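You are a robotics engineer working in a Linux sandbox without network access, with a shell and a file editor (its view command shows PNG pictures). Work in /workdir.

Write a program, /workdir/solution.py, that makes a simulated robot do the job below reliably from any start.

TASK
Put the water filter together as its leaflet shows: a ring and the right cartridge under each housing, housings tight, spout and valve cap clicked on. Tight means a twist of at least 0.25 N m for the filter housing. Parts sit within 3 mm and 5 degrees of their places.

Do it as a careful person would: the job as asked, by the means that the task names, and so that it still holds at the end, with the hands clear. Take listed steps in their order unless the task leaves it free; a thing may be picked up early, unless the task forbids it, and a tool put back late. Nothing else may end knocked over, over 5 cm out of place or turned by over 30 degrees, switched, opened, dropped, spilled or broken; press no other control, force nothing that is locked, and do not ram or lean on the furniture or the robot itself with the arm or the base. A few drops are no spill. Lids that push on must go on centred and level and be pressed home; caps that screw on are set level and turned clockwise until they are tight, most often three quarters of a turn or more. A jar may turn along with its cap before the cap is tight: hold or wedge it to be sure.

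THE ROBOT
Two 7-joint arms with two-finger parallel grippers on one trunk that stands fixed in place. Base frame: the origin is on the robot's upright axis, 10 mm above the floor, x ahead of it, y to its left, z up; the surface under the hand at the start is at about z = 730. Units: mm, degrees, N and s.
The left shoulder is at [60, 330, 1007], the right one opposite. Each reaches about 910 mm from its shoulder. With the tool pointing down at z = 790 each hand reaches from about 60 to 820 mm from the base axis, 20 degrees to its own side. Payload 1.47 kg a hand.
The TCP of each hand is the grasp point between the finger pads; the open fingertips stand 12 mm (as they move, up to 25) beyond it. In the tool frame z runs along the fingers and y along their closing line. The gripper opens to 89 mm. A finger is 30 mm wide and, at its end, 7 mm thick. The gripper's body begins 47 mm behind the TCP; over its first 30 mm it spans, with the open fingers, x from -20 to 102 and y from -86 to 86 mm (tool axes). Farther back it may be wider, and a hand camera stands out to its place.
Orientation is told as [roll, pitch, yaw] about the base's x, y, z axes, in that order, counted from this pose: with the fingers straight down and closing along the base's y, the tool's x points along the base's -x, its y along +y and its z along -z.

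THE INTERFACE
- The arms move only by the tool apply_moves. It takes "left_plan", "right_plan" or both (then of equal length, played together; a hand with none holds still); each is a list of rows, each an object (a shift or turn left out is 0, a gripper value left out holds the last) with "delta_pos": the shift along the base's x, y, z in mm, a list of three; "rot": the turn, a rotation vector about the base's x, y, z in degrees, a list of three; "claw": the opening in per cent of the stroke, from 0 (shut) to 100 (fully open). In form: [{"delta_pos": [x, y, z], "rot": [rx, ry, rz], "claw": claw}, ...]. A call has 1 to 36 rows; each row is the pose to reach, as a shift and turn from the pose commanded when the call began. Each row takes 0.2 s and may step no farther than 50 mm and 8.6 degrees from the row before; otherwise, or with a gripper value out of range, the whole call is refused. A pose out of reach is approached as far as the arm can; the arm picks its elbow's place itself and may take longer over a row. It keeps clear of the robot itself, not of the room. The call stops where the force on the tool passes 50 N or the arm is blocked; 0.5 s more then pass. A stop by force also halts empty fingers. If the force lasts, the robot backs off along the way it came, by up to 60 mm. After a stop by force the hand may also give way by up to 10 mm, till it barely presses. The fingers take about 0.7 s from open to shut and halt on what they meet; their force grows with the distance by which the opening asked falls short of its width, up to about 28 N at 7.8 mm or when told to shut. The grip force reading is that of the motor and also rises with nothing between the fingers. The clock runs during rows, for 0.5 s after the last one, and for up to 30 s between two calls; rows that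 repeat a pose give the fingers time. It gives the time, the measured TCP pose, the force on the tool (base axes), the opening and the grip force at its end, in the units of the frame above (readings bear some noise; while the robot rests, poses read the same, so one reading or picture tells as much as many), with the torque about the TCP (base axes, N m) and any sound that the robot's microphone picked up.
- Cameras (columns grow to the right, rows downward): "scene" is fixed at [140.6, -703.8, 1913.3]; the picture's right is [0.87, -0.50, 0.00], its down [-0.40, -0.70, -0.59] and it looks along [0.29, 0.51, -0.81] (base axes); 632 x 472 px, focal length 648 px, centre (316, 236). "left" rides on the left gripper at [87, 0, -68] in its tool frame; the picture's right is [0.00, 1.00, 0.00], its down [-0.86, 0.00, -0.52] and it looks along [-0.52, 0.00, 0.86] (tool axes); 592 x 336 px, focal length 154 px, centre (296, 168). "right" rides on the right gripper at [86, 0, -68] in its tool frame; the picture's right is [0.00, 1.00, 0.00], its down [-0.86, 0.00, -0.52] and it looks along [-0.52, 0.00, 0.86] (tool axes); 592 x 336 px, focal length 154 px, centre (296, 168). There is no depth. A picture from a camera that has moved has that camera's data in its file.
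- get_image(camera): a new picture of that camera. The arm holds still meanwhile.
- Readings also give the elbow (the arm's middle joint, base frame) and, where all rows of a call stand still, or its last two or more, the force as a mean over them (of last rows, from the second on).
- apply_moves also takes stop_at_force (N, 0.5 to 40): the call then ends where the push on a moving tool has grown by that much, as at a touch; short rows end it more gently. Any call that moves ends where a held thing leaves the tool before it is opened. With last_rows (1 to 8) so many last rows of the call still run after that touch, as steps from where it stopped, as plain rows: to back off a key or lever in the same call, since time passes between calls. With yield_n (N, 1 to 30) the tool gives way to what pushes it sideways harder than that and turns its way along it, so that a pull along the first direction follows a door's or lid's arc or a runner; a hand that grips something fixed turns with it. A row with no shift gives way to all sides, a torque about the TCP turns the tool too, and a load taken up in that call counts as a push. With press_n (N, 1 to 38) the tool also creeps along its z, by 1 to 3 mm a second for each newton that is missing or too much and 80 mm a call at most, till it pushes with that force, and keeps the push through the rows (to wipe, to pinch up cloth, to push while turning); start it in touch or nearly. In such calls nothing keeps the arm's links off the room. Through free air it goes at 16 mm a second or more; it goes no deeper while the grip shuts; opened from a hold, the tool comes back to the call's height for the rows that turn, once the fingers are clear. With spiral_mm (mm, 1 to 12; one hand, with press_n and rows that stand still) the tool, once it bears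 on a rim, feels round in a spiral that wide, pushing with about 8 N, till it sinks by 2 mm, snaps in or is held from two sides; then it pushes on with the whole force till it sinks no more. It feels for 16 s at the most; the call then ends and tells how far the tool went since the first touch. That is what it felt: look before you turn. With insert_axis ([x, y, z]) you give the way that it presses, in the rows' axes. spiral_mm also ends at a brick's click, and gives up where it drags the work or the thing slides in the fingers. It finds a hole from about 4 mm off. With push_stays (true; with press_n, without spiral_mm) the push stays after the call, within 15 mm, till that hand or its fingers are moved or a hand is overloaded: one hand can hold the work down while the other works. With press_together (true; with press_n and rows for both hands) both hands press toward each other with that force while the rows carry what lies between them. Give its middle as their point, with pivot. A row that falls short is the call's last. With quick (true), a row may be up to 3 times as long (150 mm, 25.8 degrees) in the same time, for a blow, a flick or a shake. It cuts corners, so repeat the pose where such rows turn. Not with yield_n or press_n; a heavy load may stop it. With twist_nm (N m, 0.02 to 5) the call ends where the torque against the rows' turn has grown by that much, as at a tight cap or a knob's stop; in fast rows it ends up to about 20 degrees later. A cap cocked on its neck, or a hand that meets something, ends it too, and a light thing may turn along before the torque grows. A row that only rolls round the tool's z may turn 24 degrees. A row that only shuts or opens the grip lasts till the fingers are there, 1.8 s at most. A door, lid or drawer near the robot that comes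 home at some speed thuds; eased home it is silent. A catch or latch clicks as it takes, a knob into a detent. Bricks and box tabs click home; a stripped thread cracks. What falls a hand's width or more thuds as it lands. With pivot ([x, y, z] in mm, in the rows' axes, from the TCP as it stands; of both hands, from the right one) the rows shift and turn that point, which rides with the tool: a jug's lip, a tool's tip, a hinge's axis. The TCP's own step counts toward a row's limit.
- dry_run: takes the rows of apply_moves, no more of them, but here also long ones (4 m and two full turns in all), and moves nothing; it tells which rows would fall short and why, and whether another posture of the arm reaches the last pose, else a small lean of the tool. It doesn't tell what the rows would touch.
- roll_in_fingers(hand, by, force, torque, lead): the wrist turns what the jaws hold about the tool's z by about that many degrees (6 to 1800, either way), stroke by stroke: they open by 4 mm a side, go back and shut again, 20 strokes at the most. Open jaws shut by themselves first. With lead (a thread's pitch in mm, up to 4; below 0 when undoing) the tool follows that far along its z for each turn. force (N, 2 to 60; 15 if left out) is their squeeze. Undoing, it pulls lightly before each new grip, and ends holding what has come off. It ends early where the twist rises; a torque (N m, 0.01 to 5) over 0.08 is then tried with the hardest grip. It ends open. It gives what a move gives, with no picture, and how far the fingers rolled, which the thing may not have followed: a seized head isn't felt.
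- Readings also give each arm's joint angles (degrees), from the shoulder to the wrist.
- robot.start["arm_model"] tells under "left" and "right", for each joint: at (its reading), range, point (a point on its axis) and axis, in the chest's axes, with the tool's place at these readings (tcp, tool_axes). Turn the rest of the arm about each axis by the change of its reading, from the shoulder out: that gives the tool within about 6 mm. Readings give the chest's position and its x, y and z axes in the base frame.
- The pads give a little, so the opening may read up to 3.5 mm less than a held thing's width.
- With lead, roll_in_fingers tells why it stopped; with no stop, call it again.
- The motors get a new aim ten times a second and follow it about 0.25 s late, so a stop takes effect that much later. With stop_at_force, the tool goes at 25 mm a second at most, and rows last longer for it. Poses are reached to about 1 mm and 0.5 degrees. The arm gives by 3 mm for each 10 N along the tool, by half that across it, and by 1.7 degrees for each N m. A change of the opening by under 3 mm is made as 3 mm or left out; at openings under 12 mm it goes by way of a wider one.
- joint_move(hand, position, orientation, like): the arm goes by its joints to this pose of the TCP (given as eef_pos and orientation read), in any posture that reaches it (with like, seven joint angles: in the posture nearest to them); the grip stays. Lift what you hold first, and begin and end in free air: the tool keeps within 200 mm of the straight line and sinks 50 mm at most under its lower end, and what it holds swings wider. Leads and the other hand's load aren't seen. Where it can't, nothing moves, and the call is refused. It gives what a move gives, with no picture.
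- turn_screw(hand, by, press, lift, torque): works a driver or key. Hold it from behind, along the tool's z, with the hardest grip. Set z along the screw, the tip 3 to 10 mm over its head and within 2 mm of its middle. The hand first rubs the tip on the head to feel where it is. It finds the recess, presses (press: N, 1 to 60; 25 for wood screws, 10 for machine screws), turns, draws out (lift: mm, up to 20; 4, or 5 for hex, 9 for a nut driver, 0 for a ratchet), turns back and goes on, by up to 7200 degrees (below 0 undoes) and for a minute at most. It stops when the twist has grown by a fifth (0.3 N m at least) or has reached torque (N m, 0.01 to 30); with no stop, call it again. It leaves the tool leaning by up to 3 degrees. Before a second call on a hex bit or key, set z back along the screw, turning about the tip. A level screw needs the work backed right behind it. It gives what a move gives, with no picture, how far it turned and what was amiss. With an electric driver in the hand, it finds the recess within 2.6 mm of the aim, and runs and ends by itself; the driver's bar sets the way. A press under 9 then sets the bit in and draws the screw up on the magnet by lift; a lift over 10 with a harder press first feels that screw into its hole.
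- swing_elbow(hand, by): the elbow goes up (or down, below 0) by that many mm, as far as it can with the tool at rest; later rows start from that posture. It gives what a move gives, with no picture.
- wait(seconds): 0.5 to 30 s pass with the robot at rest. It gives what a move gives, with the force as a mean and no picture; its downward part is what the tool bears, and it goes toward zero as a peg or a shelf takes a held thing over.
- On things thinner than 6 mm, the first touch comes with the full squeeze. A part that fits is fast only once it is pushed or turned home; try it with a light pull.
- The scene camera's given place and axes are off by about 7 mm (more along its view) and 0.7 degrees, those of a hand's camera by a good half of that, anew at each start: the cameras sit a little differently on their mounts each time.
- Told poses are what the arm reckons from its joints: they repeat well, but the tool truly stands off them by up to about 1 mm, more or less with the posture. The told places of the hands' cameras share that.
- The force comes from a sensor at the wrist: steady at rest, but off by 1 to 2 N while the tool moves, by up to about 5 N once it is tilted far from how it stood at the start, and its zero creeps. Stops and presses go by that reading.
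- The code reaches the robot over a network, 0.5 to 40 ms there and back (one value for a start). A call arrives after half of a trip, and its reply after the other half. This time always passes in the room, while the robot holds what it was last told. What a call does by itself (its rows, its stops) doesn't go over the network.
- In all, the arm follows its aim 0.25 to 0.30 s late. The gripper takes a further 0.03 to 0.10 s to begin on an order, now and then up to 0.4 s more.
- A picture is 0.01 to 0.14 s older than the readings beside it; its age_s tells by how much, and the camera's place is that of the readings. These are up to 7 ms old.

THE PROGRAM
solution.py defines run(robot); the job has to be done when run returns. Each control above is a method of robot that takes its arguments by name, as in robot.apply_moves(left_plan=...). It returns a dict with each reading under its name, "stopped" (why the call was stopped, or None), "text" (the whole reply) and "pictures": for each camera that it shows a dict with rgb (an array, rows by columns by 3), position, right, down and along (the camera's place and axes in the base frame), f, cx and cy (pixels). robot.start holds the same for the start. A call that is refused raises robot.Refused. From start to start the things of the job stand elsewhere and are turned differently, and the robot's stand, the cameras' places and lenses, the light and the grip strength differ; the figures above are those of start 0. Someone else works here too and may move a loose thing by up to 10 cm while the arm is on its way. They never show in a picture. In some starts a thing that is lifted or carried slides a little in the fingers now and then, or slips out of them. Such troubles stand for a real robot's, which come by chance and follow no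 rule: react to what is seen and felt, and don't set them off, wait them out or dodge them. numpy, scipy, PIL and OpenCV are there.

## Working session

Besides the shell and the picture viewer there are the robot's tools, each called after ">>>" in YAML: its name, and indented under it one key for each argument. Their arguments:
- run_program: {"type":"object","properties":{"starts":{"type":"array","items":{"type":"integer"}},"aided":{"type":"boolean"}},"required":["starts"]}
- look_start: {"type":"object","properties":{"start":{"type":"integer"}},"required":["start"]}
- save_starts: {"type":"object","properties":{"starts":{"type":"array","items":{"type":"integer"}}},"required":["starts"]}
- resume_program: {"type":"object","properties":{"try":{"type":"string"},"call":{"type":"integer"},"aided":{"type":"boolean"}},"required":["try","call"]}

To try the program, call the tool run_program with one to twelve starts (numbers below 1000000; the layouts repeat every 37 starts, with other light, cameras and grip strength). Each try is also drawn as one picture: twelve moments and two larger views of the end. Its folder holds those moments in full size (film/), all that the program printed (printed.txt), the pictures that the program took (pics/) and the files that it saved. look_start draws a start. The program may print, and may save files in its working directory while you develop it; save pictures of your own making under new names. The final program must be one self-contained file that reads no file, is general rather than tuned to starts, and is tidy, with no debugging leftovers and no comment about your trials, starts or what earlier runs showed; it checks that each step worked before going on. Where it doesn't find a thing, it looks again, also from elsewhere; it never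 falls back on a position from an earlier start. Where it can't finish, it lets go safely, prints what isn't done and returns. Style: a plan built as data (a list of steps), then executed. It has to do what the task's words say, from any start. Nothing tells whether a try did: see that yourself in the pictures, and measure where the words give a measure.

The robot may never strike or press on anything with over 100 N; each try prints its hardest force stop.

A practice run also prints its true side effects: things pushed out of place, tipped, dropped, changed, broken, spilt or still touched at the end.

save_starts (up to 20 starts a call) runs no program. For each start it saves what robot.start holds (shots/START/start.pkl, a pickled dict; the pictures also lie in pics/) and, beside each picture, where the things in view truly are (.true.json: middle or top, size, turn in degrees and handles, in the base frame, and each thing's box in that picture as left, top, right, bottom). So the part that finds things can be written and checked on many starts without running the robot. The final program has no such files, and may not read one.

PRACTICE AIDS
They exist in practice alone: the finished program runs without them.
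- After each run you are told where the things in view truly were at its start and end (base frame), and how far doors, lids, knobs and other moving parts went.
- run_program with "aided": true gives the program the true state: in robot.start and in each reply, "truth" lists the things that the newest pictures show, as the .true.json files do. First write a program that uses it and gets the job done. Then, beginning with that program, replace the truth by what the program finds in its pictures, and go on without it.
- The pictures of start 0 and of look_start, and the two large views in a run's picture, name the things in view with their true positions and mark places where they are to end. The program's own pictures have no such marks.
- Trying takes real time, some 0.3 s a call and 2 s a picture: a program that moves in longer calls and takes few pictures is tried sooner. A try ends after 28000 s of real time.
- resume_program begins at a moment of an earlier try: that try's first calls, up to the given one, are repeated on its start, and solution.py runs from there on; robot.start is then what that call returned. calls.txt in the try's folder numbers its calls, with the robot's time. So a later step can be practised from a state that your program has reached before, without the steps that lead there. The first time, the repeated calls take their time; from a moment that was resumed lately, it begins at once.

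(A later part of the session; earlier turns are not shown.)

>>> run_program:
  starts: [1,2,3,6,24,31,33,34]
  aided: true

```text
start 1: the program ran to its end; ended at 339 s after 160 calls; force stops 0; side effects: none; picture: runs/016_start1/film.png
truly, at the start (base frame, mm): filter base middle [564.0, 41.0, 777.0], turned -97.0 degrees; cotton cartridge middle [546.0, 292.0, 803.0], turned -86.0 degrees; carbon cartridge middle [636.0, 298.0, 803.0], turned -86.0 degrees; ceramic cartridge middle [361.0, 379.0, 795.0], turned 36.0 degrees; sealing ring middle [499.0, -234.0, 767.0], turned -100.0 degrees; sealing ring middle [588.0, -250.0, 767.0], turned -100.0 degrees; sealing ring middle [676.0, -266.0, 767.0], turned -100.0 degrees; filter housing middle [450.0, 370.0, 805.0], turned -86.0 degrees; filter housing middle [540.0, 376.0, 805.0], turned -86.0 degrees; filter housing middle [630.0, 383.0, 805.0], turned -86.0 degrees; swan-neck spout middle [625.0, -343.0, 835.0], turned 170.0 degrees; valve cap middle [494.0, -296.0, 767.0], turned 73.0 degrees; seal board middle [581.0, -290.0, 763.0], turned -100.0 degrees; cartridge board middle [543.0, 337.0, 753.0], turned -86.0 degrees
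truly, at the end (base frame, mm): filter base middle [564.0, 41.0, 777.0], turned -97.0 degrees; cotton cartridge middle [579.0, 159.0, 827.0], turned -63.0 degrees; carbon cartridge middle [779.0, 241.0, 767.0], turned -179.0 degrees; ceramic cartridge middle [361.0, 379.0, 795.0], turned 36.0 degrees; sealing ring middle [499.0, -234.0, 767.0], turned -100.0 degrees; sealing ring middle [588.0, -250.0, 767.0], turned -100.0 degrees; sealing ring middle [676.0, -266.0, 767.0], turned -100.0 degrees; filter housing middle [450.0, 370.0, 805.0], turned -86.0 degrees; filter housing middle [540.0, 376.0, 805.0], turned -86.0 degrees; filter housing middle [630.0, 383.0, 805.0], turned -86.0 degrees; swan-neck spout middle [625.0, -343.0, 835.0], turned 170.0 degrees; valve cap middle [494.0, -296.0, 767.0], turned 73.0 degrees; cartridge board middle [543.0, 337.0, 753.0], turned -86.0 degrees; seal board middle [581.0, -290.0, 763.0], turned -100.0 degrees; peg middle [626.0, 653.0, 790.0], turned -86.0 degrees; thumb nut middle [640.0, 600.0, 765.0], turned -86.0 degrees
cotton cartridge on spigot 1: dropped on purpose
carbon cartridge on spigot 2: dropped on purpose
carbon cartridge on spigot 2: no carbon cartridge can be taken
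carbon cartridge on spigot 2: no carbon cartridge can be taken
carbon cartridge on spigot 2: no carbon cartridge can be taken
carbon cartridge on spigot 2: no carbon cartridge can be taken
carbon cartridge on spigot 2: no carbon cartridge can be taken
not done: carbon cartridge on spigot 2; ceramic cartridge on spigot 3

start 2: the program ran to its end; ended at 366 s after 167 calls; force stops 0; side effects: none; picture: runs/016_start2/film.png
truly, at the start (base frame, mm): filter base middle [546.0, -143.0, 773.0], turned 30.0 degrees; cotton cartridge middle [606.0, 115.0, 799.0], turned 102.0 degrees; carbon cartridge middle [685.0, 74.0, 799.0], turned 72.0 degrees; ceramic cartridge middle [415.0, 141.0, 791.0], turned 20.0 degrees; sealing ring middle [467.0, -432.0, 763.0], turned -95.0 degrees; sealing ring middle [556.0, -440.0, 763.0], turned -95.0 degrees; sealing ring middle [646.0, -448.0, 763.0], turned -95.0 degrees; filter housing middle [508.0, 189.0, 801.0], turned -95.0 degrees; filter housing middle [598.0, 181.0, 801.0], turned -95.0 degrees; filter housing middle [688.0, 173.0, 801.0], turned -95.0 degrees; swan-neck spout middle [601.0, -529.0, 831.0], turned 175.0 degrees; valve cap middle [365.0, -491.0, 754.0], turned -129.0 degrees; seal board middle [553.0, -480.0, 759.0], turned -95.0 degrees
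truly, at the end (base frame, mm): filter base middle [546.0, -143.0, 773.0], turned 30.0 degrees; cotton cartridge middle [442.0, -202.0, 823.0], turned 101.0 degrees; carbon cartridge middle [516.0, -160.0, 823.0], turned 119.0 degrees; ceramic cartridge middle [590.0, -117.0, 823.0], turned 160.0 degrees; sealing ring middle [467.0, -432.0, 763.0], turned -95.0 degrees; sealing ring middle [556.0, -440.0, 763.0], turned -95.0 degrees; sealing ring middle [646.0, -448.0, 763.0], turned -95.0 degrees; filter housing middle [508.0, 189.0, 801.0], turned -95.0 degrees; filter housing middle [598.0, 181.0, 801.0], turned -95.0 degrees; filter housing middle [688.0, 173.0, 801.0], turned -95.0 degrees; swan-neck spout middle [601.0, -529.0, 831.0], turned 175.0 degrees; valve cap middle [365.0, -491.0, 754.0], turned -129.0 degrees; seal board middle [553.0, -480.0, 759.0], turned -95.0 degrees; peg middle [728.0, 440.0, 786.0], turned -95.0 degrees
cotton cartridge on spigot 1: dropped on purpose
carbon cartridge on spigot 2: dropped on purpose
ceramic cartridge on spigot 3: dropped on purpose

start 3: the program ran to its end; ended at 563 s after 254 calls; force stops 0; side effects: none; picture: runs/016_start3/film.png
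truly, at the start (base frame, mm): filter base middle [509.0, -60.0, 761.0], turned -102.0 degrees; cotton cartridge middle [511.0, 186.0, 787.0], turned -95.0 degrees; carbon cartridge middle [578.0, 184.0, 787.0], turned 178.0 degrees; ceramic cartridge middle [451.0, 209.0, 787.0], turned -10.0 degrees; sealing ring middle [383.0, -320.0, 751.0], turned -97.0 degrees; sealing ring middle [472.0, -331.0, 751.0], turned -97.0 degrees; sealing ring middle [561.0, -343.0, 751.0], turned -97.0 degrees; filter housing middle [429.0, 278.0, 789.0], turned -95.0 degrees; filter housing middle [519.0, 270.0, 789.0], turned -95.0 degrees; filter housing middle [608.0, 262.0, 789.0], turned -95.0 degrees; swan-neck spout middle [514.0, -422.0, 818.0], turned 173.0 degrees; valve cap middle [292.0, -451.0, 742.0], turned -109.0 degrees; cartridge board middle [515.0, 230.0, 737.0], turned -95.0 degrees; seal board middle [467.0, -371.0, 747.0], turned -97.0 degrees; filter leaflet middle [793.0, 4.0, 866.0], turned -96.0 degrees
truly, at the end (base frame, mm): filter base middle [509.0, -60.0, 761.0], turned -102.0 degrees; cotton cartridge middle [534.0, 57.0, 811.0], turned -51.0 degrees; carbon cartridge middle [516.0, -27.0, 811.0], turned -164.0 degrees; ceramic cartridge middle [500.0, -110.0, 811.0], turned -21.0 degrees; sealing ring middle [383.0, -320.0, 751.0], turned -97.0 degrees; sealing ring middle [472.0, -331.0, 751.0], turned -97.0 degrees; sealing ring middle [561.0, -343.0, 751.0], turned -97.0 degrees; filter housing middle [429.0, 278.0, 789.0], turned -95.0 degrees; filter housing middle [519.0, 270.0, 789.0], turned -95.0 degrees; filter housing middle [608.0, 262.0, 789.0], turned -95.0 degrees; swan-neck spout middle [514.0, -422.0, 818.0], turned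 173.0 degrees; valve cap middle [292.0, -451.0, 742.0], turned -109.0 degrees; seal board middle [467.0, -371.0, 747.0], turned -97.0 degrees; peg middle [647.0, 530.0, 774.0], turned -95.0 degrees; cartridge board middle [515.0, 231.0, 737.0], turned -95.0 degrees; thumb nut middle [652.0, 475.0, 748.0], turned -95.0 degrees
cotton cartridge on spigot 1: dropped on purpose
cotton cartridge on spigot 1: the fingers missed the cotton cartridge
cotton cartridge on spigot 1: the cotton cartridge has moved
cotton cartridge on spigot 1: the cotton cartridge is not where it was
cotton cartridge on spigot 1: the cotton cartridge has moved
carbon cartridge on spigot 2: dropped on purpose
ceramic cartridge on spigot 3: dropped on purpose

start 6: the program ran to its end; ended at 356 s after 166 calls; force stops 0; side effects: none; picture: runs/016_start6/film.png
truly, at the start (base frame, mm): filter base middle [596.0, -218.0, 766.0], turned -30.0 degrees; cotton cartridge middle [692.0, 105.0, 792.0], turned -100.0 degrees; carbon cartridge middle [776.0, 70.0, 792.0], turned -144.0 degrees; ceramic cartridge middle [582.0, 103.0, 792.0], turned 9.0 degrees; sealing ring middle [474.0, -372.0, 756.0], turned -105.0 degrees; sealing ring middle [561.0, -395.0, 756.0], turned -105.0 degrees; sealing ring middle [647.0, -418.0, 756.0], turned -105.0 degrees; filter housing middle [617.0, 204.0, 794.0], turned -100.0 degrees; filter housing middle [706.0, 189.0, 794.0], turned -100.0 degrees; filter housing middle [795.0, 174.0, 794.0], turned -100.0 degrees; swan-neck spout middle [590.0, -491.0, 823.0], turned 165.0 degrees; valve cap middle [393.0, -369.0, 747.0], turned -161.0 degrees; seal board middle [550.0, -434.0, 752.0], turned -105.0 degrees
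truly, at the end (base frame, mm): filter base middle [596.0, -218.0, 766.0], turned -30.0 degrees; cotton cartridge middle [493.0, -159.0, 816.0], turned -115.0 degrees; carbon cartridge middle [567.0, -201.0, 816.0], turned -150.0 degrees; ceramic cartridge middle [640.0, -244.0, 816.0], turned -22.0 degrees; sealing ring middle [474.0, -372.0, 756.0], turned -105.0 degrees; sealing ring middle [561.0, -395.0, 756.0], turned -105.0 degrees; sealing ring middle [647.0, -418.0, 756.0], turned -105.0 degrees; filter housing middle [617.0, 204.0, 794.0], turned -100.0 degrees; filter housing middle [706.0, 189.0, 794.0], turned -100.0 degrees; filter housing middle [795.0, 174.0, 794.0], turned -100.0 degrees; swan-neck spout middle [590.0, -491.0, 823.0], turned 165.0 degrees; valve cap middle [393.0, -369.0, 747.0], turned -161.0 degrees; seal board middle [550.0, -434.0, 752.0], turned -105.0 degrees
cotton cartridge on spigot 1: dropped on purpose
carbon cartridge on spigot 2: dropped on purpose
ceramic cartridge on spigot 3: dropped on purpose

start 24: the program ran to its end; ended at 396 s after 187 calls; force stops 0; side effects: none; picture: runs/016_start24/film.png
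truly, at the start (base frame, mm): filter base middle [519.0, 16.0, 760.0], turned -163.0 degrees; cotton cartridge middle [508.0, 277.0, 786.0], turned 18.0 degrees; carbon cartridge middle [592.0, 312.0, 786.0], turned -47.0 degrees; ceramic cartridge middle [351.0, 258.0, 786.0], turned -87.0 degrees; sealing ring middle [474.0, -241.0, 750.0], turned -87.0 degrees; sealing ring middle [564.0, -237.0, 750.0], turned -87.0 degrees; sealing ring middle [654.0, -233.0, 750.0], turned -87.0 degrees; filter housing middle [382.0, 345.0, 788.0], turned -80.0 degrees; filter housing middle [490.0, 350.0, 767.0], turned 65.0 degrees; filter housing middle [559.0, 375.0, 788.0], turned -80.0 degrees; swan-neck spout middle [620.0, -320.0, 817.0], turned -177.0 degrees; valve cap middle [457.0, -309.0, 749.0], turned 138.0 degrees; cartridge board middle [477.0, 320.0, 736.0], turned -80.0 degrees; thumb nut middle [548.0, 592.0, 747.0], turned -80.0 degrees; slotted hanger middle [675.0, 531.0, 756.0], turned 10.0 degrees; peg middle [529.0, 643.0, 773.0], turned -80.0 degrees
truly, at the end (base frame, mm): filter base middle [519.0, 16.0, 760.0], turned -163.0 degrees; cotton cartridge middle [633.0, 51.0, 810.0], turned 106.0 degrees; carbon cartridge middle [552.0, 26.0, 810.0], turned -46.0 degrees; ceramic cartridge middle [470.0, 1.0, 810.0], turned -99.0 degrees; sealing ring middle [474.0, -241.0, 750.0], turned -87.0 degrees; sealing ring middle [564.0, -237.0, 750.0], turned -87.0 degrees; sealing ring middle [654.0, -233.0, 750.0], turned -87.0 degrees; filter housing middle [382.0, 345.0, 788.0], turned -80.0 degrees; filter housing middle [490.0, 350.0, 768.0], turned 65.0 degrees; filter housing middle [559.0, 375.0, 788.0], turned -80.0 degrees; swan-neck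 spout middle [620.0, -320.0, 817.0], turned -177.0 degrees; valve cap middle [457.0, -309.0, 749.0], turned 138.0 degrees; cartridge board middle [477.0, 320.0, 736.0], turned -80.0 degrees; peg middle [529.0, 643.0, 773.0], turned -80.0 degrees; thumb nut middle [548.0, 592.0, 747.0], turned -80.0 degrees; seal board middle [566.0, -277.0, 746.0], turned -87.0 degrees
cotton cartridge on spigot 1: dropped on purpose
carbon cartridge on spigot 2: dropped on purpose
ceramic cartridge on spigot 3: dropped on purpose

start 31: the program ran to its end; ended at 284 s after 127 calls; force stops 0; side effects: none; picture: runs/016_start31/film.png
truly, at the start (base frame, mm): filter base middle [457.0, -89.0, 776.0], turned -129.0 degrees; cotton cartridge middle [545.0, 153.0, 802.0], turned -97.0 degrees; carbon cartridge middle [634.0, 143.0, 802.0], turned -97.0 degrees; ceramic cartridge middle [469.0, 155.0, 802.0], turned 125.0 degrees; sealing ring middle [395.0, -369.0, 766.0], turned -96.0 degrees; sealing ring middle [484.0, -379.0, 766.0], turned -96.0 degrees; sealing ring middle [574.0, -389.0, 766.0], turned -96.0 degrees; filter housing middle [465.0, 248.0, 804.0], turned -97.0 degrees; filter housing middle [554.0, 238.0, 804.0], turned -97.0 degrees; filter housing middle [644.0, 227.0, 804.0], turned -97.0 degrees; swan-neck spout middle [527.0, -469.0, 834.0], turned 174.0 degrees; valve cap middle [341.0, -451.0, 765.0], turned -166.0 degrees; cartridge board middle [550.0, 198.0, 752.0], turned -97.0 degrees; seal board middle [480.0, -419.0, 762.0], turned -96.0 degrees
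truly, at the end (base frame, mm): filter base middle [457.0, -89.0, 776.0], turned -129.0 degrees; cotton cartridge middle [559.0, 75.0, 766.0], turned 61.0 degrees; carbon cartridge middle [558.0, 182.0, 774.0], turned -51.0 degrees; ceramic cartridge middle [513.0, 200.0, 790.0], turned 133.0 degrees; sealing ring middle [395.0, -369.0, 766.0], turned -96.0 degrees; sealing ring middle [484.0, -379.0, 766.0], turned -96.0 degrees; sealing ring middle [574.0, -389.0, 766.0], turned -96.0 degrees; filter housing middle [464.0, 249.0, 804.0], turned -97.0 degrees; filter housing middle [555.0, 241.0, 804.0], turned -96.0 degrees; filter housing middle [644.0, 228.0, 804.0], turned -97.0 degrees; swan-neck spout middle [527.0, -469.0, 834.0], turned 174.0 degrees; valve cap middle [341.0, -451.0, 765.0], turned -166.0 degrees; seal board middle [480.0, -419.0, 762.0], turned -96.0 degrees; peg middle [699.0, 486.0, 789.0], turned -98.0 degrees; cartridge board middle [550.0, 198.0, 752.0], turned -97.0 degrees; thumb nut middle [701.0, 431.0, 763.0], turned -98.0 degrees
cotton cartridge on spigot 1: dropped on purpose
cotton cartridge on spigot 1: dropped on purpose
cotton cartridge on spigot 1: dropped on purpose
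cotton cartridge on spigot 1: no cotton cartridge can be taken
cotton cartridge on spigot 1: no cotton cartridge can be taken
cotton cartridge on spigot 1: no cotton cartridge can be taken
cotton cartridge on spigot 1: no cotton cartridge can be taken
not done: cotton cartridge on spigot 1; carbon cartridge on spigot 2; ceramic cartridge on spigot 3

start 33: the program ran to its end; ended at 313 s after 136 calls; force stops 0; side effects: none; picture: runs/016_start33/film.png
truly, at the start (base frame, mm): filter base middle [482.0, -25.0, 761.0], turned -59.0 degrees; cotton cartridge middle [528.0, 210.0, 787.0], turned -100.0 degrees; carbon cartridge middle [606.0, 183.0, 787.0], turned 130.0 degrees; ceramic cartridge middle [352.0, 298.0, 779.0], turned 61.0 degrees; sealing ring middle [379.0, -317.0, 751.0], turned -102.0 degrees; sealing ring middle [467.0, -336.0, 751.0], turned -102.0 degrees; sealing ring middle [555.0, -355.0, 751.0], turned -102.0 degrees; filter housing middle [454.0, 309.0, 789.0], turned -100.0 degrees; filter housing middle [543.0, 294.0, 789.0], turned -100.0 degrees; filter housing middle [631.0, 279.0, 789.0], turned -100.0 degrees; swan-neck spout middle [500.0, -430.0, 819.0], turned 168.0 degrees; valve cap middle [289.0, -306.0, 743.0], turned -113.0 degrees; cartridge board middle [536.0, 254.0, 737.0], turned -100.0 degrees; seal board middle [459.0, -375.0, 747.0], turned -102.0 degrees; filter leaflet middle [808.0, -46.0, 866.0], turned -94.0 degrees
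truly, at the end (base frame, mm): filter base middle [482.0, -25.0, 761.0], turned -59.0 degrees; cotton cartridge middle [491.0, 96.0, 751.0], turned 30.0 degrees; carbon cartridge middle [480.0, 430.0, 779.0], turned 137.0 degrees; ceramic cartridge middle [352.0, 298.0, 779.0], turned 61.0 degrees; sealing ring middle [379.0, -317.0, 751.0], turned -102.0 degrees; sealing ring middle [467.0, -336.0, 751.0], turned -102.0 degrees; sealing ring middle [555.0, -355.0, 751.0], turned -102.0 degrees; filter housing middle [454.0, 309.0, 789.0], turned -99.0 degrees; filter housing middle [543.0, 294.0, 789.0], turned -100.0 degrees; filter housing middle [631.0, 279.0, 789.0], turned -100.0 degrees; swan-neck spout middle [500.0, -430.0, 819.0], turned 168.0 degrees; valve cap middle [289.0, -306.0, 743.0], turned -113.0 degrees; seal board middle [459.0, -375.0, 747.0], turned -102.0 degrees; cartridge board middle [536.0, 254.0, 737.0], turned -99.0 degrees; peg middle [670.0, 536.0, 774.0], turned -97.0 degrees; thumb nut middle [673.0, 482.0, 749.0], turned -97.0 degrees
cotton cartridge on spigot 1: dropped on purpose
cotton cartridge on spigot 1: dropped on purpose
cotton cartridge on spigot 1: no cotton cartridge can be taken
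cotton cartridge on spigot 1: no cotton cartridge can be taken
cotton cartridge on spigot 1: no cotton cartridge can be taken
cotton cartridge on spigot 1: no cotton cartridge can be taken
not done: cotton cartridge on spigot 1; carbon cartridge on spigot 2; ceramic cartridge on spigot 3

start 34: the program ran to its end; ended at 387 s after 186 calls; force stops 0; side effects: none; picture: runs/016_start34/film.png
truly, at the start (base frame, mm): filter base middle [532.0, 8.0, 769.0], turned 24.0 degrees; cotton cartridge middle [473.0, 327.0, 795.0], turned -78.0 degrees; carbon cartridge middle [539.0, 339.0, 795.0], turned 139.0 degrees; ceramic cartridge middle [290.0, 346.0, 787.0], turned -105.0 degrees; sealing ring middle [510.0, -232.0, 759.0], turned -73.0 degrees; sealing ring middle [596.0, -206.0, 759.0], turned -73.0 degrees; sealing ring middle [682.0, -179.0, 759.0], turned -73.0 degrees; filter housing middle [368.0, 392.0, 797.0], turned -78.0 degrees; filter housing middle [456.0, 410.0, 797.0], turned -78.0 degrees; filter housing middle [544.0, 428.0, 797.0], turned -78.0 degrees; swan-neck spout middle [672.0, -272.0, 827.0], turned -163.0 degrees; valve cap middle [496.0, -331.0, 759.0], turned 61.0 degrees; cartridge board middle [464.0, 371.0, 745.0], turned -78.0 degrees; seal board middle [608.0, -244.0, 755.0], turned -73.0 degrees; thumb nut middle [525.0, 645.0, 757.0], turned -78.0 degrees; slotted hanger middle [654.0, 589.0, 765.0], turned 12.0 degrees
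truly, at the end (base frame, mm): filter base middle [532.0, 8.0, 769.0], turned 24.0 degrees; cotton cartridge middle [423.0, -40.0, 819.0], turned -98.0 degrees; carbon cartridge middle [500.0, -5.0, 819.0], turned 78.0 degrees; ceramic cartridge middle [578.0, 28.0, 819.0], turned -51.0 degrees; sealing ring middle [510.0, -232.0, 759.0], turned -73.0 degrees; sealing ring middle [596.0, -206.0, 759.0], turned -73.0 degrees; sealing ring middle [682.0, -179.0, 759.0], turned -73.0 degrees; filter housing middle [368.0, 392.0, 797.0], turned -78.0 degrees; filter housing middle [456.0, 410.0, 797.0], turned -78.0 degrees; filter housing middle [544.0, 428.0, 797.0], turned -78.0 degrees; swan-neck spout middle [672.0, -272.0, 827.0], turned -163.0 degrees; valve cap middle [496.0, -331.0, 759.0], turned 61.0 degrees; cartridge board middle [464.0, 371.0, 745.0], turned -78.0 degrees; thumb nut middle [525.0, 645.0, 757.0], turned -78.0 degrees; peg middle [504.0, 695.0, 782.0], turned -78.0 degrees; peg middle [565.0, 708.0, 782.0], turned -78.0 degrees
cotton cartridge on spigot 1: dropped on purpose
carbon cartridge on spigot 2: dropped on purpose
ceramic cartridge on spigot 3: dropped on purpose
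```

```bash
cd /workdir && ls && wc -l src/*.py && cat build.sh && cat src/10_head.py src/20_arm.py
```

```text
build.sh
cal9.pkl
data.py
dev
draw.py
e1.py
e2.py
e3.py
ed.py
geo1.py
lg.sh
lib.py
mont.py
pics
runs
shots
solution.py
src
src_v1
start0
t_cal.py
t_cap.py
t_close.py
t_col.py
t_dims.py
t_drop.py
t_hand.py
t_moves.py
t_parts.py
t_plan.py
t_post.py
t_rail.py
t_show.py
t_sp.py
t_sp2.py
t_stock.py
t_syn.py
t_x.py
t_yaw.py
tr.py
v
  122 src/10_head.py
  221 src/20_arm.py
  308 src/30_view.py
  179 src/40_parts.py
  200 src/50_bench.py
  263 src/60_plan.py
  522 src/70_job.py
 1815 total
#!/bin/bash
cd /workdir
if [ "$1" = final ]; then cat src/*.py > solution.py; else (cat src/*.py dev/log.py; echo "ONLY=${1:-None}"; cat dev/wrap.py; [ -n "$2" ] && cat dev/$2.py) > solution.py; fi
python -c "exec(open('solution.py').read())" && wc -l solution.py
"""Assemble the three-stage water filter as its leaflet shows.

The hand cameras are calibrated on the outlines of the filter base and the two boards, and every
part is located by fitting its outline.  PLAN lists the leaflet's steps.  Each step is a loop of
look, carry, fasten and check, so a part that lies down, is out of one hand's reach, has been
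moved or has slipped is simply taken up again from where it is seen.

Units: mm, degrees, N and N m, in the robot's base frame unless a name says otherwise.
"""
from collections import namedtuple
from copy import copy
from functools import cached_property
from itertools import product

import cv2
import numpy as np
from scipy import ndimage
from scipy.optimize import least_squares
from scipy.spatial.transform import Rotation


class Trouble(Exception):
    """An action did not work out."""


class Lost(Trouble):
    """The bench is no longer as it was last seen."""


# ---------------------------------------------------------------- geometry

UP = np.array([0.0, 0.0, 1.0])


def unit(v):
    return v / np.maximum(np.linalg.norm(v, axis=-1, keepdims=True), 1e-9)


def wrap(angle):
    return (angle + 180.0) % 360.0 - 180.0


def bearing(v):
    return np.degrees(np.arctan2(v[..., 1], v[..., 0]))


def toward(angle):
    """The level unit vector(s) with that bearing."""
    a = np.radians(angle)
    return np.array([np.cos(a), np.sin(a), 0 * a]).T


def rotation(vector):
    return Rotation.from_rotvec(np.asarray(vector, float), degrees=True).as_matrix()


def flat_distance(a, b):
    return np.linalg.norm((a - b)[..., :2], axis=-1)


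def ramp(x, zero, one):
    return np.clip((x - zero) / (one - zero), 0.0, 1.0)


class Frame(namedtuple("Frame", "at axes")):
    """A rigid pose: its origin, and its axes as columns."""

    @staticmethod
    def upright(at, yaw=0.0):
        return Frame(np.asarray(at, float), rotation(UP * yaw))

    def out(self, points):
        return np.asarray(points, float) @ self.axes.T + self.at

    def into(self, points):
        return (points - self.at) @ self.axes

    def carrying(self, local):
        return Frame(self.out(local.at), self.axes @ local.axes)

    def seen_from(self, other):
        return Frame(other.into(self.at), np.linalg.solve(other.axes, self.axes))

    def nudged(self, change):
        """Shifted by change[:3] and turned about its origin by change[3:]."""
        return Frame(self.at + change[:3], rotation(change[3:]) @ self.axes)

    def shifted(self, shift):
        return Frame(self.at + shift, self.axes)

    @property
    def axis(self):
        return self.axes[:, 2]

    @property
    def yaw(self):
        return float(bearing(self.axes[:, 0]))

    @property
    def tilt(self):
        return float(np.degrees(np.arccos(np.clip(self.axes[2, 2], -1, 1))))


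class Pose(namedtuple("Pose", "at turn lean")):
    """A tool pose whose closing line is level.

    turn is the bearing of the camera's side; a positive lean points the fingers to that side.
    """

    @property
    def frame(self):
        side, a = toward(self.turn), np.radians(self.lean)
        x, z = side * np.cos(a) + UP * np.sin(a), side * np.sin(a) - UP * np.cos(a)
        return Frame(self.at, np.column_stack([x, toward(self.turn - 90.0), z]))

    def shifted(self, shift):
        return Pose(self.at + shift, self.turn, self.lean)

    def at_height(self, z):
        return self.shifted(UP * (z - self.at[2]))


# ---------------------------------------------------------------- the arms

FULL_GAP = 88.8
LOOK_DOWN = 31.0            # the lean at which a hand's camera looks straight down
CAMERA = np.array([86.5, 0.0, -68.0])
UPPER_ARM, FOREARM, WRIST_OFFSET, TOOL_LENGTH = 297.6, 351.1, 76.0, 247.0
MAX_ROWS = 36

# The arm's bearing, the wrist's room outward and inward, and the wrist's two angles.
Posture = namedtuple("Posture", "heading far near bend roll")


def tip_length(gap):
    """How far the fingertips stand beyond the TCP: they swing on 55 mm links."""
    return np.sqrt(55.0 ** 2 - (gap / 2 - 8.9) ** 2) - 30.0


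def hand_boxes(gap):
    """The hand as boxes (x, y and z ranges) in the tool frame; the fingers come first."""
    half, tip = gap / 2, tip_length(gap)
    finger = [((-15, 15), (half, half + 8), (tip - 18, tip)),
              ((-15, 15), (half, half + 14), (tip - 38, tip - 18)),
              ((-15, 15), (half + 2, half + 24), (tip - 52, tip - 38)),
              ((-15, 15), (half / 2 + 8, half + 38), (-85, tip - 52))]
    boxes = [(x, sorted(side * np.array(y)), z) for x, y, z in finger for side in (1, -1)]
    knuckles = 68 + 0.4 * half
    return np.array(boxes + [((-22, 22), (-50, 50), (-75, -46)),
                             ((-15, 15), (half / 2 + 20, knuckles), (-85, -40)),
                             ((-15, 15), (-knuckles, -half / 2 - 20), (-85, -40)),
                             ((-60, 38), (-25, 25), (-125, -73)),
                             ((-38, 38), (-52, 52), (-150, -75)),
                             ((-42, 42), (-60, 60), (-180, -150)),
                             ((-50, 50), (-55, 55), (-290, -180)),
                             ((68, 103), (-14, 14), (-90, -48))], float)


def box_corners(boxes):
    return boxes[:, range(3), list(product((0, 1), repeat=3))]


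class Arm:
    """One arm with its gripper and camera."""

    def __init__(self, link, name):
        self.link, self.name = link, name
        self.side = 1.0 if name == "left" else -1.0
        start = link.robot.start
        chest = Frame(np.array(start["chest position"]), np.array(start["chest axes"]).T)
        self.shoulder = chest.out(start["arm_model"][name]["point"][0])
        self.mount = np.zeros(6)    # the camera's error of place and turn, in its own axes
        self.idle = np.zeros(3)     # the force that was last read in free air
        self.parked = True

    def read(self, what):
        return np.array(self.link.last[f"{self.name}_{what}"], float)

    @property
    def gap(self):
        return float(self.read("finger_gap"))

    @property
    def push(self):
        return self.read("force") - self.idle

    @property
    def frame(self):
        turned = Rotation.from_euler("xyz", self.read("orientation"), degrees=True).as_matrix()
        return Frame(self.read("eef_pos"), turned @ np.diag([-1.0, 1.0, -1.0]))

    @property
    def pose(self):
        at, axes = self.frame
        return Pose(at, float(bearing(axes[:, 1])) + 90.0,
                    float(np.degrees(np.arctan2(axes[2, 0], -axes[2, 2]))))

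    def posture(self, pose):
        """How the arm stands at a pose when its elbow is up."""
        x, y, along = pose.frame.axes.T
        hub = pose.at - TOOL_LENGTH * along - self.shoulder
        forearm = toward(bearing(hub))
        for _ in range(3):
            offset = unit(forearm - along * (forearm @ along))
            wrist = hub - WRIST_OFFSET * offset
            span, outward = np.linalg.norm(wrist), toward(bearing(wrist))
            cosine = (FOREARM ** 2 + span ** 2 - UPPER_ARM ** 2) / (2 * FOREARM * span)
            rise = np.arcsin(wrist[2] / span) - np.arccos(np.clip(cosine, -1, 1)) - np.radians(12.75)
            bend = 90 + np.degrees(rise - np.arctan2(along @ outward, -along[2]))
            if bend > 5:
                forearm = outward * np.cos(rise) + UP * np.sin(rise)
        return Posture(bearing(wrist), UPPER_ARM + FOREARM - span, wrist @ outward - 140, bend,
                       np.degrees(np.arctan2(offset @ y, offset @ x)))

    def slack(self, pose):
        """How far a pose is within the arm's reach and the wrist's range, and clear of the other arm."""
        _, far, near, bend, roll = self.posture(pose)
        ends = pose.frame.out([(0, 0, 0), (0, 0, -TOOL_LENGTH)])
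        apart = ((ends - self.park_pose().at * [1, -1, 1]) @ toward(60.0 * self.side)).min()
        return min(far - 6, near, 2 * (bend - 18), 155 - bend, 0.7 * (155 - abs(roll)), apart - 230)

    def eased(self, pose):
        """A pose close by that neither stretches the arm out nor straightens the wrist."""
        for _ in range(40):
            heading, far, near, bend, _ = self.posture(pose)
            if (bend < 15 or near < -20) and abs(pose.lean) > 2:
                pose = pose._replace(lean=pose.lean - 2 * np.sign(pose.lean))
            elif far < 4:
                pose = pose.shifted(-4 * toward(heading))
            else:
                break
        return pose

    def park_pose(self):
        at = self.shoulder + [310.0, 110.0 * self.side, 30.0]
        return Pose(at, 0.0, LOOK_DOWN - 6)

    def untangle(self):
        """Go to the parking place, with the elbow up and the wrist in the middle of its range."""
        pose = self.park_pose()
        angles = Rotation.from_matrix(pose.frame.axes @ np.diag([-1.0, 1.0, -1.0]))
        swing = -self.side * float(self.posture(pose).heading)
        self.link.call("joint_move", hand=self.name, position=pose.at.tolist(),
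                       orientation=angles.as_euler("xyz", degrees=True).tolist(),
                       like=[swing, -35, 0, 125, 0, 60, swing])

    def turn_between(self, start, end):
        """The turn from one pose to another that does not cross the end of the wrist's range."""
        swing, *_, roll = np.subtract(self.posture(end), self.posture(start))
        return swing + roll + wrap(end.turn - start.turn - swing - roll)

    def rows_to(self, poses, step, turn_step):
        origin, last = self.frame, self.pose
        askew = Rotation.from_matrix(last.frame.axes @ origin.axes.T).as_rotvec(degrees=True)
        count = int((np.linalg.norm(askew) + 6) // 7)
        rows = [{"rot": (askew * (i + 1) / count).tolist()} for i in range(count)]
        for pose in poses:
            shift, turn, lean = pose.at - last.at, self.turn_between(last, pose), pose.lean - last.lean
            size = max(np.linalg.norm(shift) / step, np.hypot(turn, lean) / turn_step)
            shares = list(np.arange(1, np.ceil(size) + 1) / max(np.ceil(size), 1)) or [1.0]
            if size > 1:
                shares.insert(-1, 1 - 0.25 / len(shares))
            for s in shares:
                at, axes = Pose(last.at + s * shift, last.turn + s * turn, last.lean + s * lean).frame
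                spin = Rotation.from_matrix(axes @ origin.axes.T).as_rotvec(degrees=True)
                rows.append({"delta_pos": (at - origin.at).tolist(), "rot": spin.tolist()})
            last = pose
        return rows

    def play(self, rows, **options):
        """Run rows of any number; tells whether something stopped them."""
        shift, turn = np.zeros(3), Rotation.identity()
        for i in range(0, len(rows), MAX_ROWS):
            plan = []
            for row in rows[i:i + MAX_ROWS]:
                at = np.array(row.get("delta_pos", np.zeros(3)))
                spin = Rotation.from_rotvec(row.get("rot", np.zeros(3)), degrees=True)
                plan.append({**row, "delta_pos": (at - shift).tolist(),
                             "rot": (spin * turn.inv()).as_rotvec(degrees=True).tolist()})
            if self.link.call("apply_moves", **{f"{self.name}_plan": plan}, **options)["stopped"]:
                return True
            shift, turn = at, spin
        return False

    def move(self, *poses, gap=None, step=42.0):
        """Move through free air."""
        for way in (poses, poses[-1:]):
            rows = self.rows_to(way, step, 7.5)
            rows.append(dict(rows[-1]))
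            if gap is not None:
                rows[0]["claw"] = min(100.0, 100.0 * gap / FULL_GAP)
            if self.play(rows) or np.linalg.norm(self.push) > 7.5:
                raise Trouble(f"the {self.name} arm was stopped on its way")
            miss = np.linalg.norm(self.frame.at - poses[-1].at)
            if miss < 3:
                break
        if miss > 8:
            raise Trouble(f"the {self.name} arm fell short")
        self.idle = self.read("force")

    def jog(self, shift):
        """A short, straight move that may begin or end in touch."""
        count = int(np.linalg.norm(shift) // 10) + 1
        return self.play([{"delta_pos": (shift * min(i / count, 1)).tolist()} for i in range(1, count + 2)])

    def bear_down(self, force, give=1.0):
        """Take one step toward pushing down with that force, giving way to the side; tells whether it is reached."""
        excess = (self.push - force * UP) * [give, give, 1]
        return np.linalg.norm(excess) < 2.5 or self.jog(np.clip(excess * [0.2, 0.2, 0.45], -2.5, 8))

    def relax(self):
        for _ in range(10):
            if self.bear_down(0):
                return

    def feel_to(self, pose, force, step=5.0):
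        """Move slowly; tells whether the hand met that force on the way."""
        return self.play(self.rows_to([pose], step, 4.0), stop_at_force=force)

    def picture(self):
        return View(self, self.link.call("get_image", camera=self.name)["pictures"][self.name])

    def set_gap(self, gap):
        claw = float(np.clip(100.0 * gap / FULL_GAP, 0, 100))
        self.link.call("apply_moves", **{f"{self.name}_plan": [{"claw": claw}]})


class Link:
    """The way to the robot; it keeps the last readings and what has been heard."""

    def __init__(self, robot):
        self.robot, self.last, self.heard = robot, robot.start, ""

    def call(self, control, **arguments):
        try:
            reply = getattr(self.robot, control)(**arguments)
        except self.robot.Refused as refusal:
            raise Trouble(f"{control} was refused: {refusal}") from refusal
        self.last = {**self.last, **reply}
        self.heard += " ".join(line for line in reply["text"].splitlines() if line.startswith("heard"))
        return reply
```

```bash
cd /workdir && cat src/60_plan.py
```

```text
# ---------------------------------------------------------------- choosing grips and paths

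LEANS = (0, 10, 20, 30, 42, 55, 60, -15, -30, -42, -55)
MAX_LEAN = 66
RING_GRIPS = {0: (23.4, 23.5), 28: (25.8, 25.0)}    # lean: the TCP's distance from the ring's axis, and its height
CAP_GRIPS = {0: 18.5, 4: 22.0, 8: 26.0}             # rank: how far the cap's middle is beyond the TCP
BEND_HOLDS = [(7.0, 0.0, 135.0), (22.0, 0.0, 147.0)]    # for a spout whose stem is out of reach

Carry = namedtuple("Carry", "ease arm pick place goal")


def first(results):
    return next(filter(None, results), None)


def box_distance(boxes, points):
    beyond = np.maximum(boxes[..., 0] - points[:, None], points[:, None] - boxes[..., 1])
    return np.sqrt((np.maximum(beyond, 0) ** 2).sum(-1).min(initial=1e4))


def tip_depth(lean, gap):
    """How far the lowest corner of the fingertips is under the TCP."""
    return tip_length(gap) * np.cos(np.radians(lean)) + 15 * abs(np.sin(np.radians(lean)))


def turns_for(frame):
    """The turns of the hand at which its closing line is square to a part's axis."""
    return np.arange(0, 360, 15.0) if abs(frame.axis[2]) > 0.997 else bearing(frame.axis) + np.array([0, 180])


def holding(held, goal, turn):
    """The tool pose that brings a held part's foot and axis to a goal."""
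    slant = np.arctan2(held.axis[0], -held.axis[2]) - np.arctan2(goal.axis @ toward(turn), goal.axis[2])
    pose = Pose(np.zeros(3), turn, float(wrap(np.degrees(slant))))
    return pose.shifted(goal.at - pose.frame.out(held.at))


def facing(held, goal):
    """The turn of the hand at which a held part has an upright goal's yaw."""
    return goal.yaw - holding(held, goal, 0.0).frame.carrying(held).yaw


def between_pads(kind, held, gap):
    """How a part sits in the tool frame once the pads have shut on it."""
    if kind is RING:
        return held.shifted([0, np.sign(held.at[1]) * (RING.radius - gap / 2) - held.at[1], 0])
    return held.nudged([0, -held.at[1], 0, *np.degrees(np.cross(held.axis, unit(held.axis * [1, 0, 1])))])


def swung(held, ahead, aside):
    """How a part sits in the tool frame if it has swung so that its foot is off by that much."""
    return held.nudged([*(ahead * np.cross(held.axis, [0, 1, 0]) + [0, aside, 0]), 0, 0.5 * ahead, 0])


def likely_misses(kind, held):
    """The (ahead, aside) offsets to try for a part that has met the rim of its seat, the likeliest first."""
    if kind is not SPOUT:
        return [(0, 0), (2.5, 0), (-2.5, 0), (0, 2), (0, -2), (5, 0), (-5, 0), (8, 0), (-8, 0)]
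    sag = -held.axes[:, 0] @ np.cross(held.axis, [0, 1, 0])     # the arch's weight swings the foot this way
    aheads = sorted(np.arange(-20, 21, 2.5), key=lambda ahead: abs(ahead) - 0.45 * sag * ahead)[:12]
    return [(ahead, 0) for ahead in aheads] + list(product(aheads[:4], (2.5, -2.5)))


def way_out(kind, frame, pose):
    """The shift from a grip that brings the fingertips clear of the part: up, or from a spout's arch backward."""
    rise = frame.out(kind.surface)[:, 2].max() + 22 + tip_depth(pose.lean, kind.opening) - pose.at[2]
    back = -pose.frame.axis
    return back * min(rise / back[2], 110.0) if kind is SPOUT else rise * UP


class Site:
    """What the hand has to keep clear of round a place while it handles a part."""

    def __init__(self, bench, centre, part=None, radius=330):
        self.bench = bench
        self.things, self.clutter = (points[flat_distance(points, centre) < radius]
                                     for points in (bench.obstacles(part), bench.clutter))

    def ease(self, arm, pose, gap, *shifts):
        """A mark for a pose that is entered or left by these shifts; None where it is not possible."""
        if abs(pose.lean) > MAX_LEAN or arm.slack(pose) < 0:
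            return None
        tool, boxes = pose.frame, hand_boxes(gap)
        corners = tool.out(box_corners(boxes))
        height = (corners[..., 2] - self.bench.floor(corners)).min(1)
        if height[:2].min() < -2 or height[6:].min() < 8:
            return None
        slack = min(arm.slack(pose.shifted(shift)) for shift in (0, *shifts))
        things, clutter = (box_distance(boxes, tool.into(points)) for points in (self.things, self.clutter))
        if slack < 0 or things < 1 or clutter < 6:
            return None
        return (2 * ramp(slack, 0, 30) + 4 * np.sqrt(ramp(things, 1, 12)) + 2 * ramp(clutter, 6, 50)
                - abs(pose.lean) * (0.02 if pose.lean > 0 else 0.035) - abs(arm.posture(pose).roll) / 400
                - 0.4 * arm.parked)

    def passes(self, pose, gap, load):
        """Whether the hand and the (kind, held) load in it, which may slide, are well clear of everything."""
        tool, points = pose.frame, np.concatenate([self.things, self.clutter])
        points = points[flat_distance(points, pose.at) < 300]
        for slide in (0, load[0].height / 6) if load else ():
            kind, frame = load[0], tool.carrying(load[1]).shifted(-slide * UP)
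            near = frame.into(points[flat_distance(points, frame.at) < 150])
            if kind.distance(near).min(initial=99) < 14 or frame.out(kind.surface)[:, 2].min() < self.bench.top + 30:
                return False
        return box_distance(hand_boxes(gap), tool.into(points)) > 14


def grips(bench, part):
    """Tool poses that take a part, each with a key that is the same for the same hold and begins with its rank."""
    kind, frame = part.kind, part.frame

    def pose(at, turn, lean, room):
        return Pose(at, turn, lean).at_height(max(at[2], bench.floor(at) + room + tip_depth(lean, kind.width)))

    for turn in turns_for(frame):
        if kind is RING:
            for (lean, (offset, height)), side in product(RING_GRIPS.items(), (90, -90)):
                wall = offset * toward(turn + side)
                at = frame.at + wall + (height - wall @ frame.axis) * UP
                yield (lean / 14, lean, side), pose(at, turn, lean, -1.5)
            continue
        if kind is CAP:
            for (rank, beyond), lean in product(CAP_GRIPS.items(), LEANS):
                at = part.middle - beyond * Pose(part.middle, turn, lean).frame.axis
                yield (rank, lean, turn * (abs(frame.axis[2]) < 0.997)), pose(at, turn, lean, 1.5)
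            continue
        holds, ranks = [UP * hold for hold in kind.holds], range(len(kind.holds))
        if kind is SPOUT and frame.tilt < 4:
            holds, ranks = (holds + BEND_HOLDS, (0, 2, 4, 12, 14)) if turn % 180 == 0 else (holds, (8, 8, 8))
            turn += frame.yaw
        for (rank, hold), lean in product(zip(ranks, holds), LEANS):
            key = (rank, lean, hold[2], turn * (kind is SPOUT or frame.tilt > 4))
            yield key, pose(frame.out(hold), turn, lean, np.clip(kind.radius - 12, 1.2, 6))


def fits_in_hand(part, pose):
    """Whether nothing but the pads would touch a part that is taken at this pose."""
    kind, own = part.kind, pose.frame.into(part.frame.out(part.kind.surface))
    if kind is SPOUT:
        aside = own[abs(own[:, 1]) > 4]
        return box_distance(hand_boxes(kind.opening), own) > 9 and box_distance(hand_boxes(kind.width), aside) > 7
    return kind is RING or box_distance(hand_boxes(kind.opening), own) > 4


def best_picks(bench, arms, part):
    """For each arm and way of holding a part, the easiest grip as (ease, arm, pose); easiest first."""
    kind, site, best = part.kind, Site(bench, part.middle, part), {}
    for arm, (key, pose) in product(arms, grips(bench, part)):
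        ease = site.ease(arm, pose, kind.opening, way_out(kind, part.frame, pose))
        if ease is not None and ease - 0.4 * key[0] > best.get((arm, key), (-99,))[0] and fits_in_hand(part, pose):
            best[arm, key] = (ease - 0.4 * key[0], arm, pose)
    return sorted(best.values(), key=lambda pick: -pick[0])


def best_place(site, arm, kind, held, goal, rise):
    """The easiest pose that puts a held part at a goal, as (ease, pose), or None."""
    turns, marks = turns_for(goal), []
    if kind is SPOUT and goal.tilt < 4:
        turns = [facing(held, goal)]
    for turn in turns:
        pose = holding(held, goal, turn)
        if abs(pose.lean) > MAX_LEAN:
            continue
        frame = pose.frame.carrying(held)
        ease = site.ease(arm, pose, kind.width + 8, rise * UP, way_out(kind, frame, pose))
        if ease is not None and frame.out(kind.surface)[:, 2].min() > site.bench.top - 8:
            marks.append((ease, pose))
    return max(marks, key=lambda mark: mark[0], default=None)


def best_carry(bench, picks, part, goal, rise=0.0):
    """The easiest way to bring a part to a goal in one grip, or None."""
    site, best = Site(bench, goal.at, part), None
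    for ease, arm, pick in picks:
        if best and ease + 8 <= best.ease:
            break
        place = best_place(site, arm, part.kind, part.frame.seen_from(pick.frame), goal, rise)
        if place and (not best or ease + place[0] > best.ease):
            best = Carry(ease + place[0], arm, pick, place[1], goal)
    return best


def spout_beds(bench, part, near):
    """Frames from which a spout that is let go comes to lie on bare bench; the flattest and nearest first."""
    clearings = bench.clearings_near(near, part)
    for tilt, spot, heading in product((90, 60, 45), clearings, range(0, 360, 30)):
        foot, head = spot - 75 * toward(heading), spot + 75 * toward(heading)
        if max(flat_distance(clearings, end).min() for end in (foot, head)) < 35:
            yield Frame(foot + SPOUT.radius * UP, rotation(UP * heading) @ rotation([0, tilt, 0]))


def spout_carry(bench, picks, part, goal, rise):
    """The carry into the socket, turned as near to the goal as can be, or else one to where both hands reach."""
    for turn in sorted(range(-180, 180, 20), key=abs):
        turned = goal.nudged([0, 0, 0, 0, 0, turn]) if turn else goal
        carry = bench.room(turned.out(SPOUT.surface), part).min() > 14 and best_carry(bench, picks, part, turned, rise)
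        if carry:
            return carry
    return first(best_carry(bench, picks, part, bed) for bed in spout_beds(bench, part, goal.at * [1, 0, 1]))


def next_carry(bench, arms, part, goal, rise):
    """The carry to the goal, or else one to a place from which the part can go on."""
    kind, picks = part.kind, best_picks(bench, arms, part)
    if kind is SPOUT or not picks:
        return picks and spout_carry(bench, picks, part, goal, rise)
    direct = best_carry(bench, picks, part, goal, rise)
    if direct and part.frame.tilt < 45:
        return direct
    clearings = bench.clearings_near(0.6 * part.middle + 0.4 * goal.at, part) + 4 * UP * (kind is CAP)
    better = []
    for tilt in (0, 90, 180):
        options, ways = [], [way for way in resting(kind) if abs(way.tilt - tilt) < 1]
        for spot, way in product(clearings[::7 if better else 1], ways):
            rested = Part(kind, way.shifted(spot), [])
            carry = best_carry(bench, picks, part, rested.frame)
            if not carry:
                continue
            again, goals = best_picks(bench, arms, rested), [(way.shifted(spot), 0) for way in better]
            onward = first(best_carry(bench, again, rested, *to) for to in goals or [(goal, rise)])
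            if onward:
                options.append(carry._replace(ease=carry.ease + 0.5 * onward.ease - 12))
            if len(options) == 4:
                break
        if options or direct:
            return max(options, key=lambda carry: carry.ease, default=direct)
        better = ways
    return None


def make_room(bench, arms, wanted):
    """A carry that takes away a loose neighbour which hems a part in, and that neighbour."""
    def order(part):
        without = copy(bench)
        without.parts = [other for other in bench.parts if other is not part]
        return not best_picks(without, arms, wanted), flat_distance(part.middle, wanted.middle)

    for part in sorted((part for part in bench.parts if not (part is wanted or part.seated or part.kind.thin)
                        and flat_distance(part.middle, wanted.middle) < 160), key=order):
        picks = best_picks(bench, arms, part)
        spots = [spot for spot in bench.clearings_near(bench.base.at, part) if flat_distance(spot, wanted.middle) > 170]
        for way in sorted(resting(part.kind), key=lambda way: way.tilt):
            carries = [best_carry(bench, picks, part, way.shifted(spot)) for spot in spots[::3]]
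            if any(carries):
                return max(filter(None, carries), key=lambda carry: carry.ease), part
    return None


def path_to(bench, arm, goal, gap, part=None, load=None):
    """Poses up from where the hand is and across to over a goal, as low as is safe."""
    start = arm.pose
    turn, lean, length = arm.turn_between(start, goal), goal.lean - start.lean, flat_distance(start.at, goal.at)
    shares = np.linspace(0, 1, 2 + int(max(length / 34, np.hypot(turn, lean) / 7)))
    site = Site(bench, (start.at + goal.at) / 2, part, length / 2 + 300)
    z = max(start.at[2], goal.at[2])
    while True:
        path = [arm.eased(Pose(start.at + s * (goal.at - start.at), start.turn + s * turn,
                               start.lean + s * lean).at_height(z)) for s in shares]
        if z > bench.top + 320 or all(site.passes(pose, gap, load) for pose in path):
            return path
        z += 15
```

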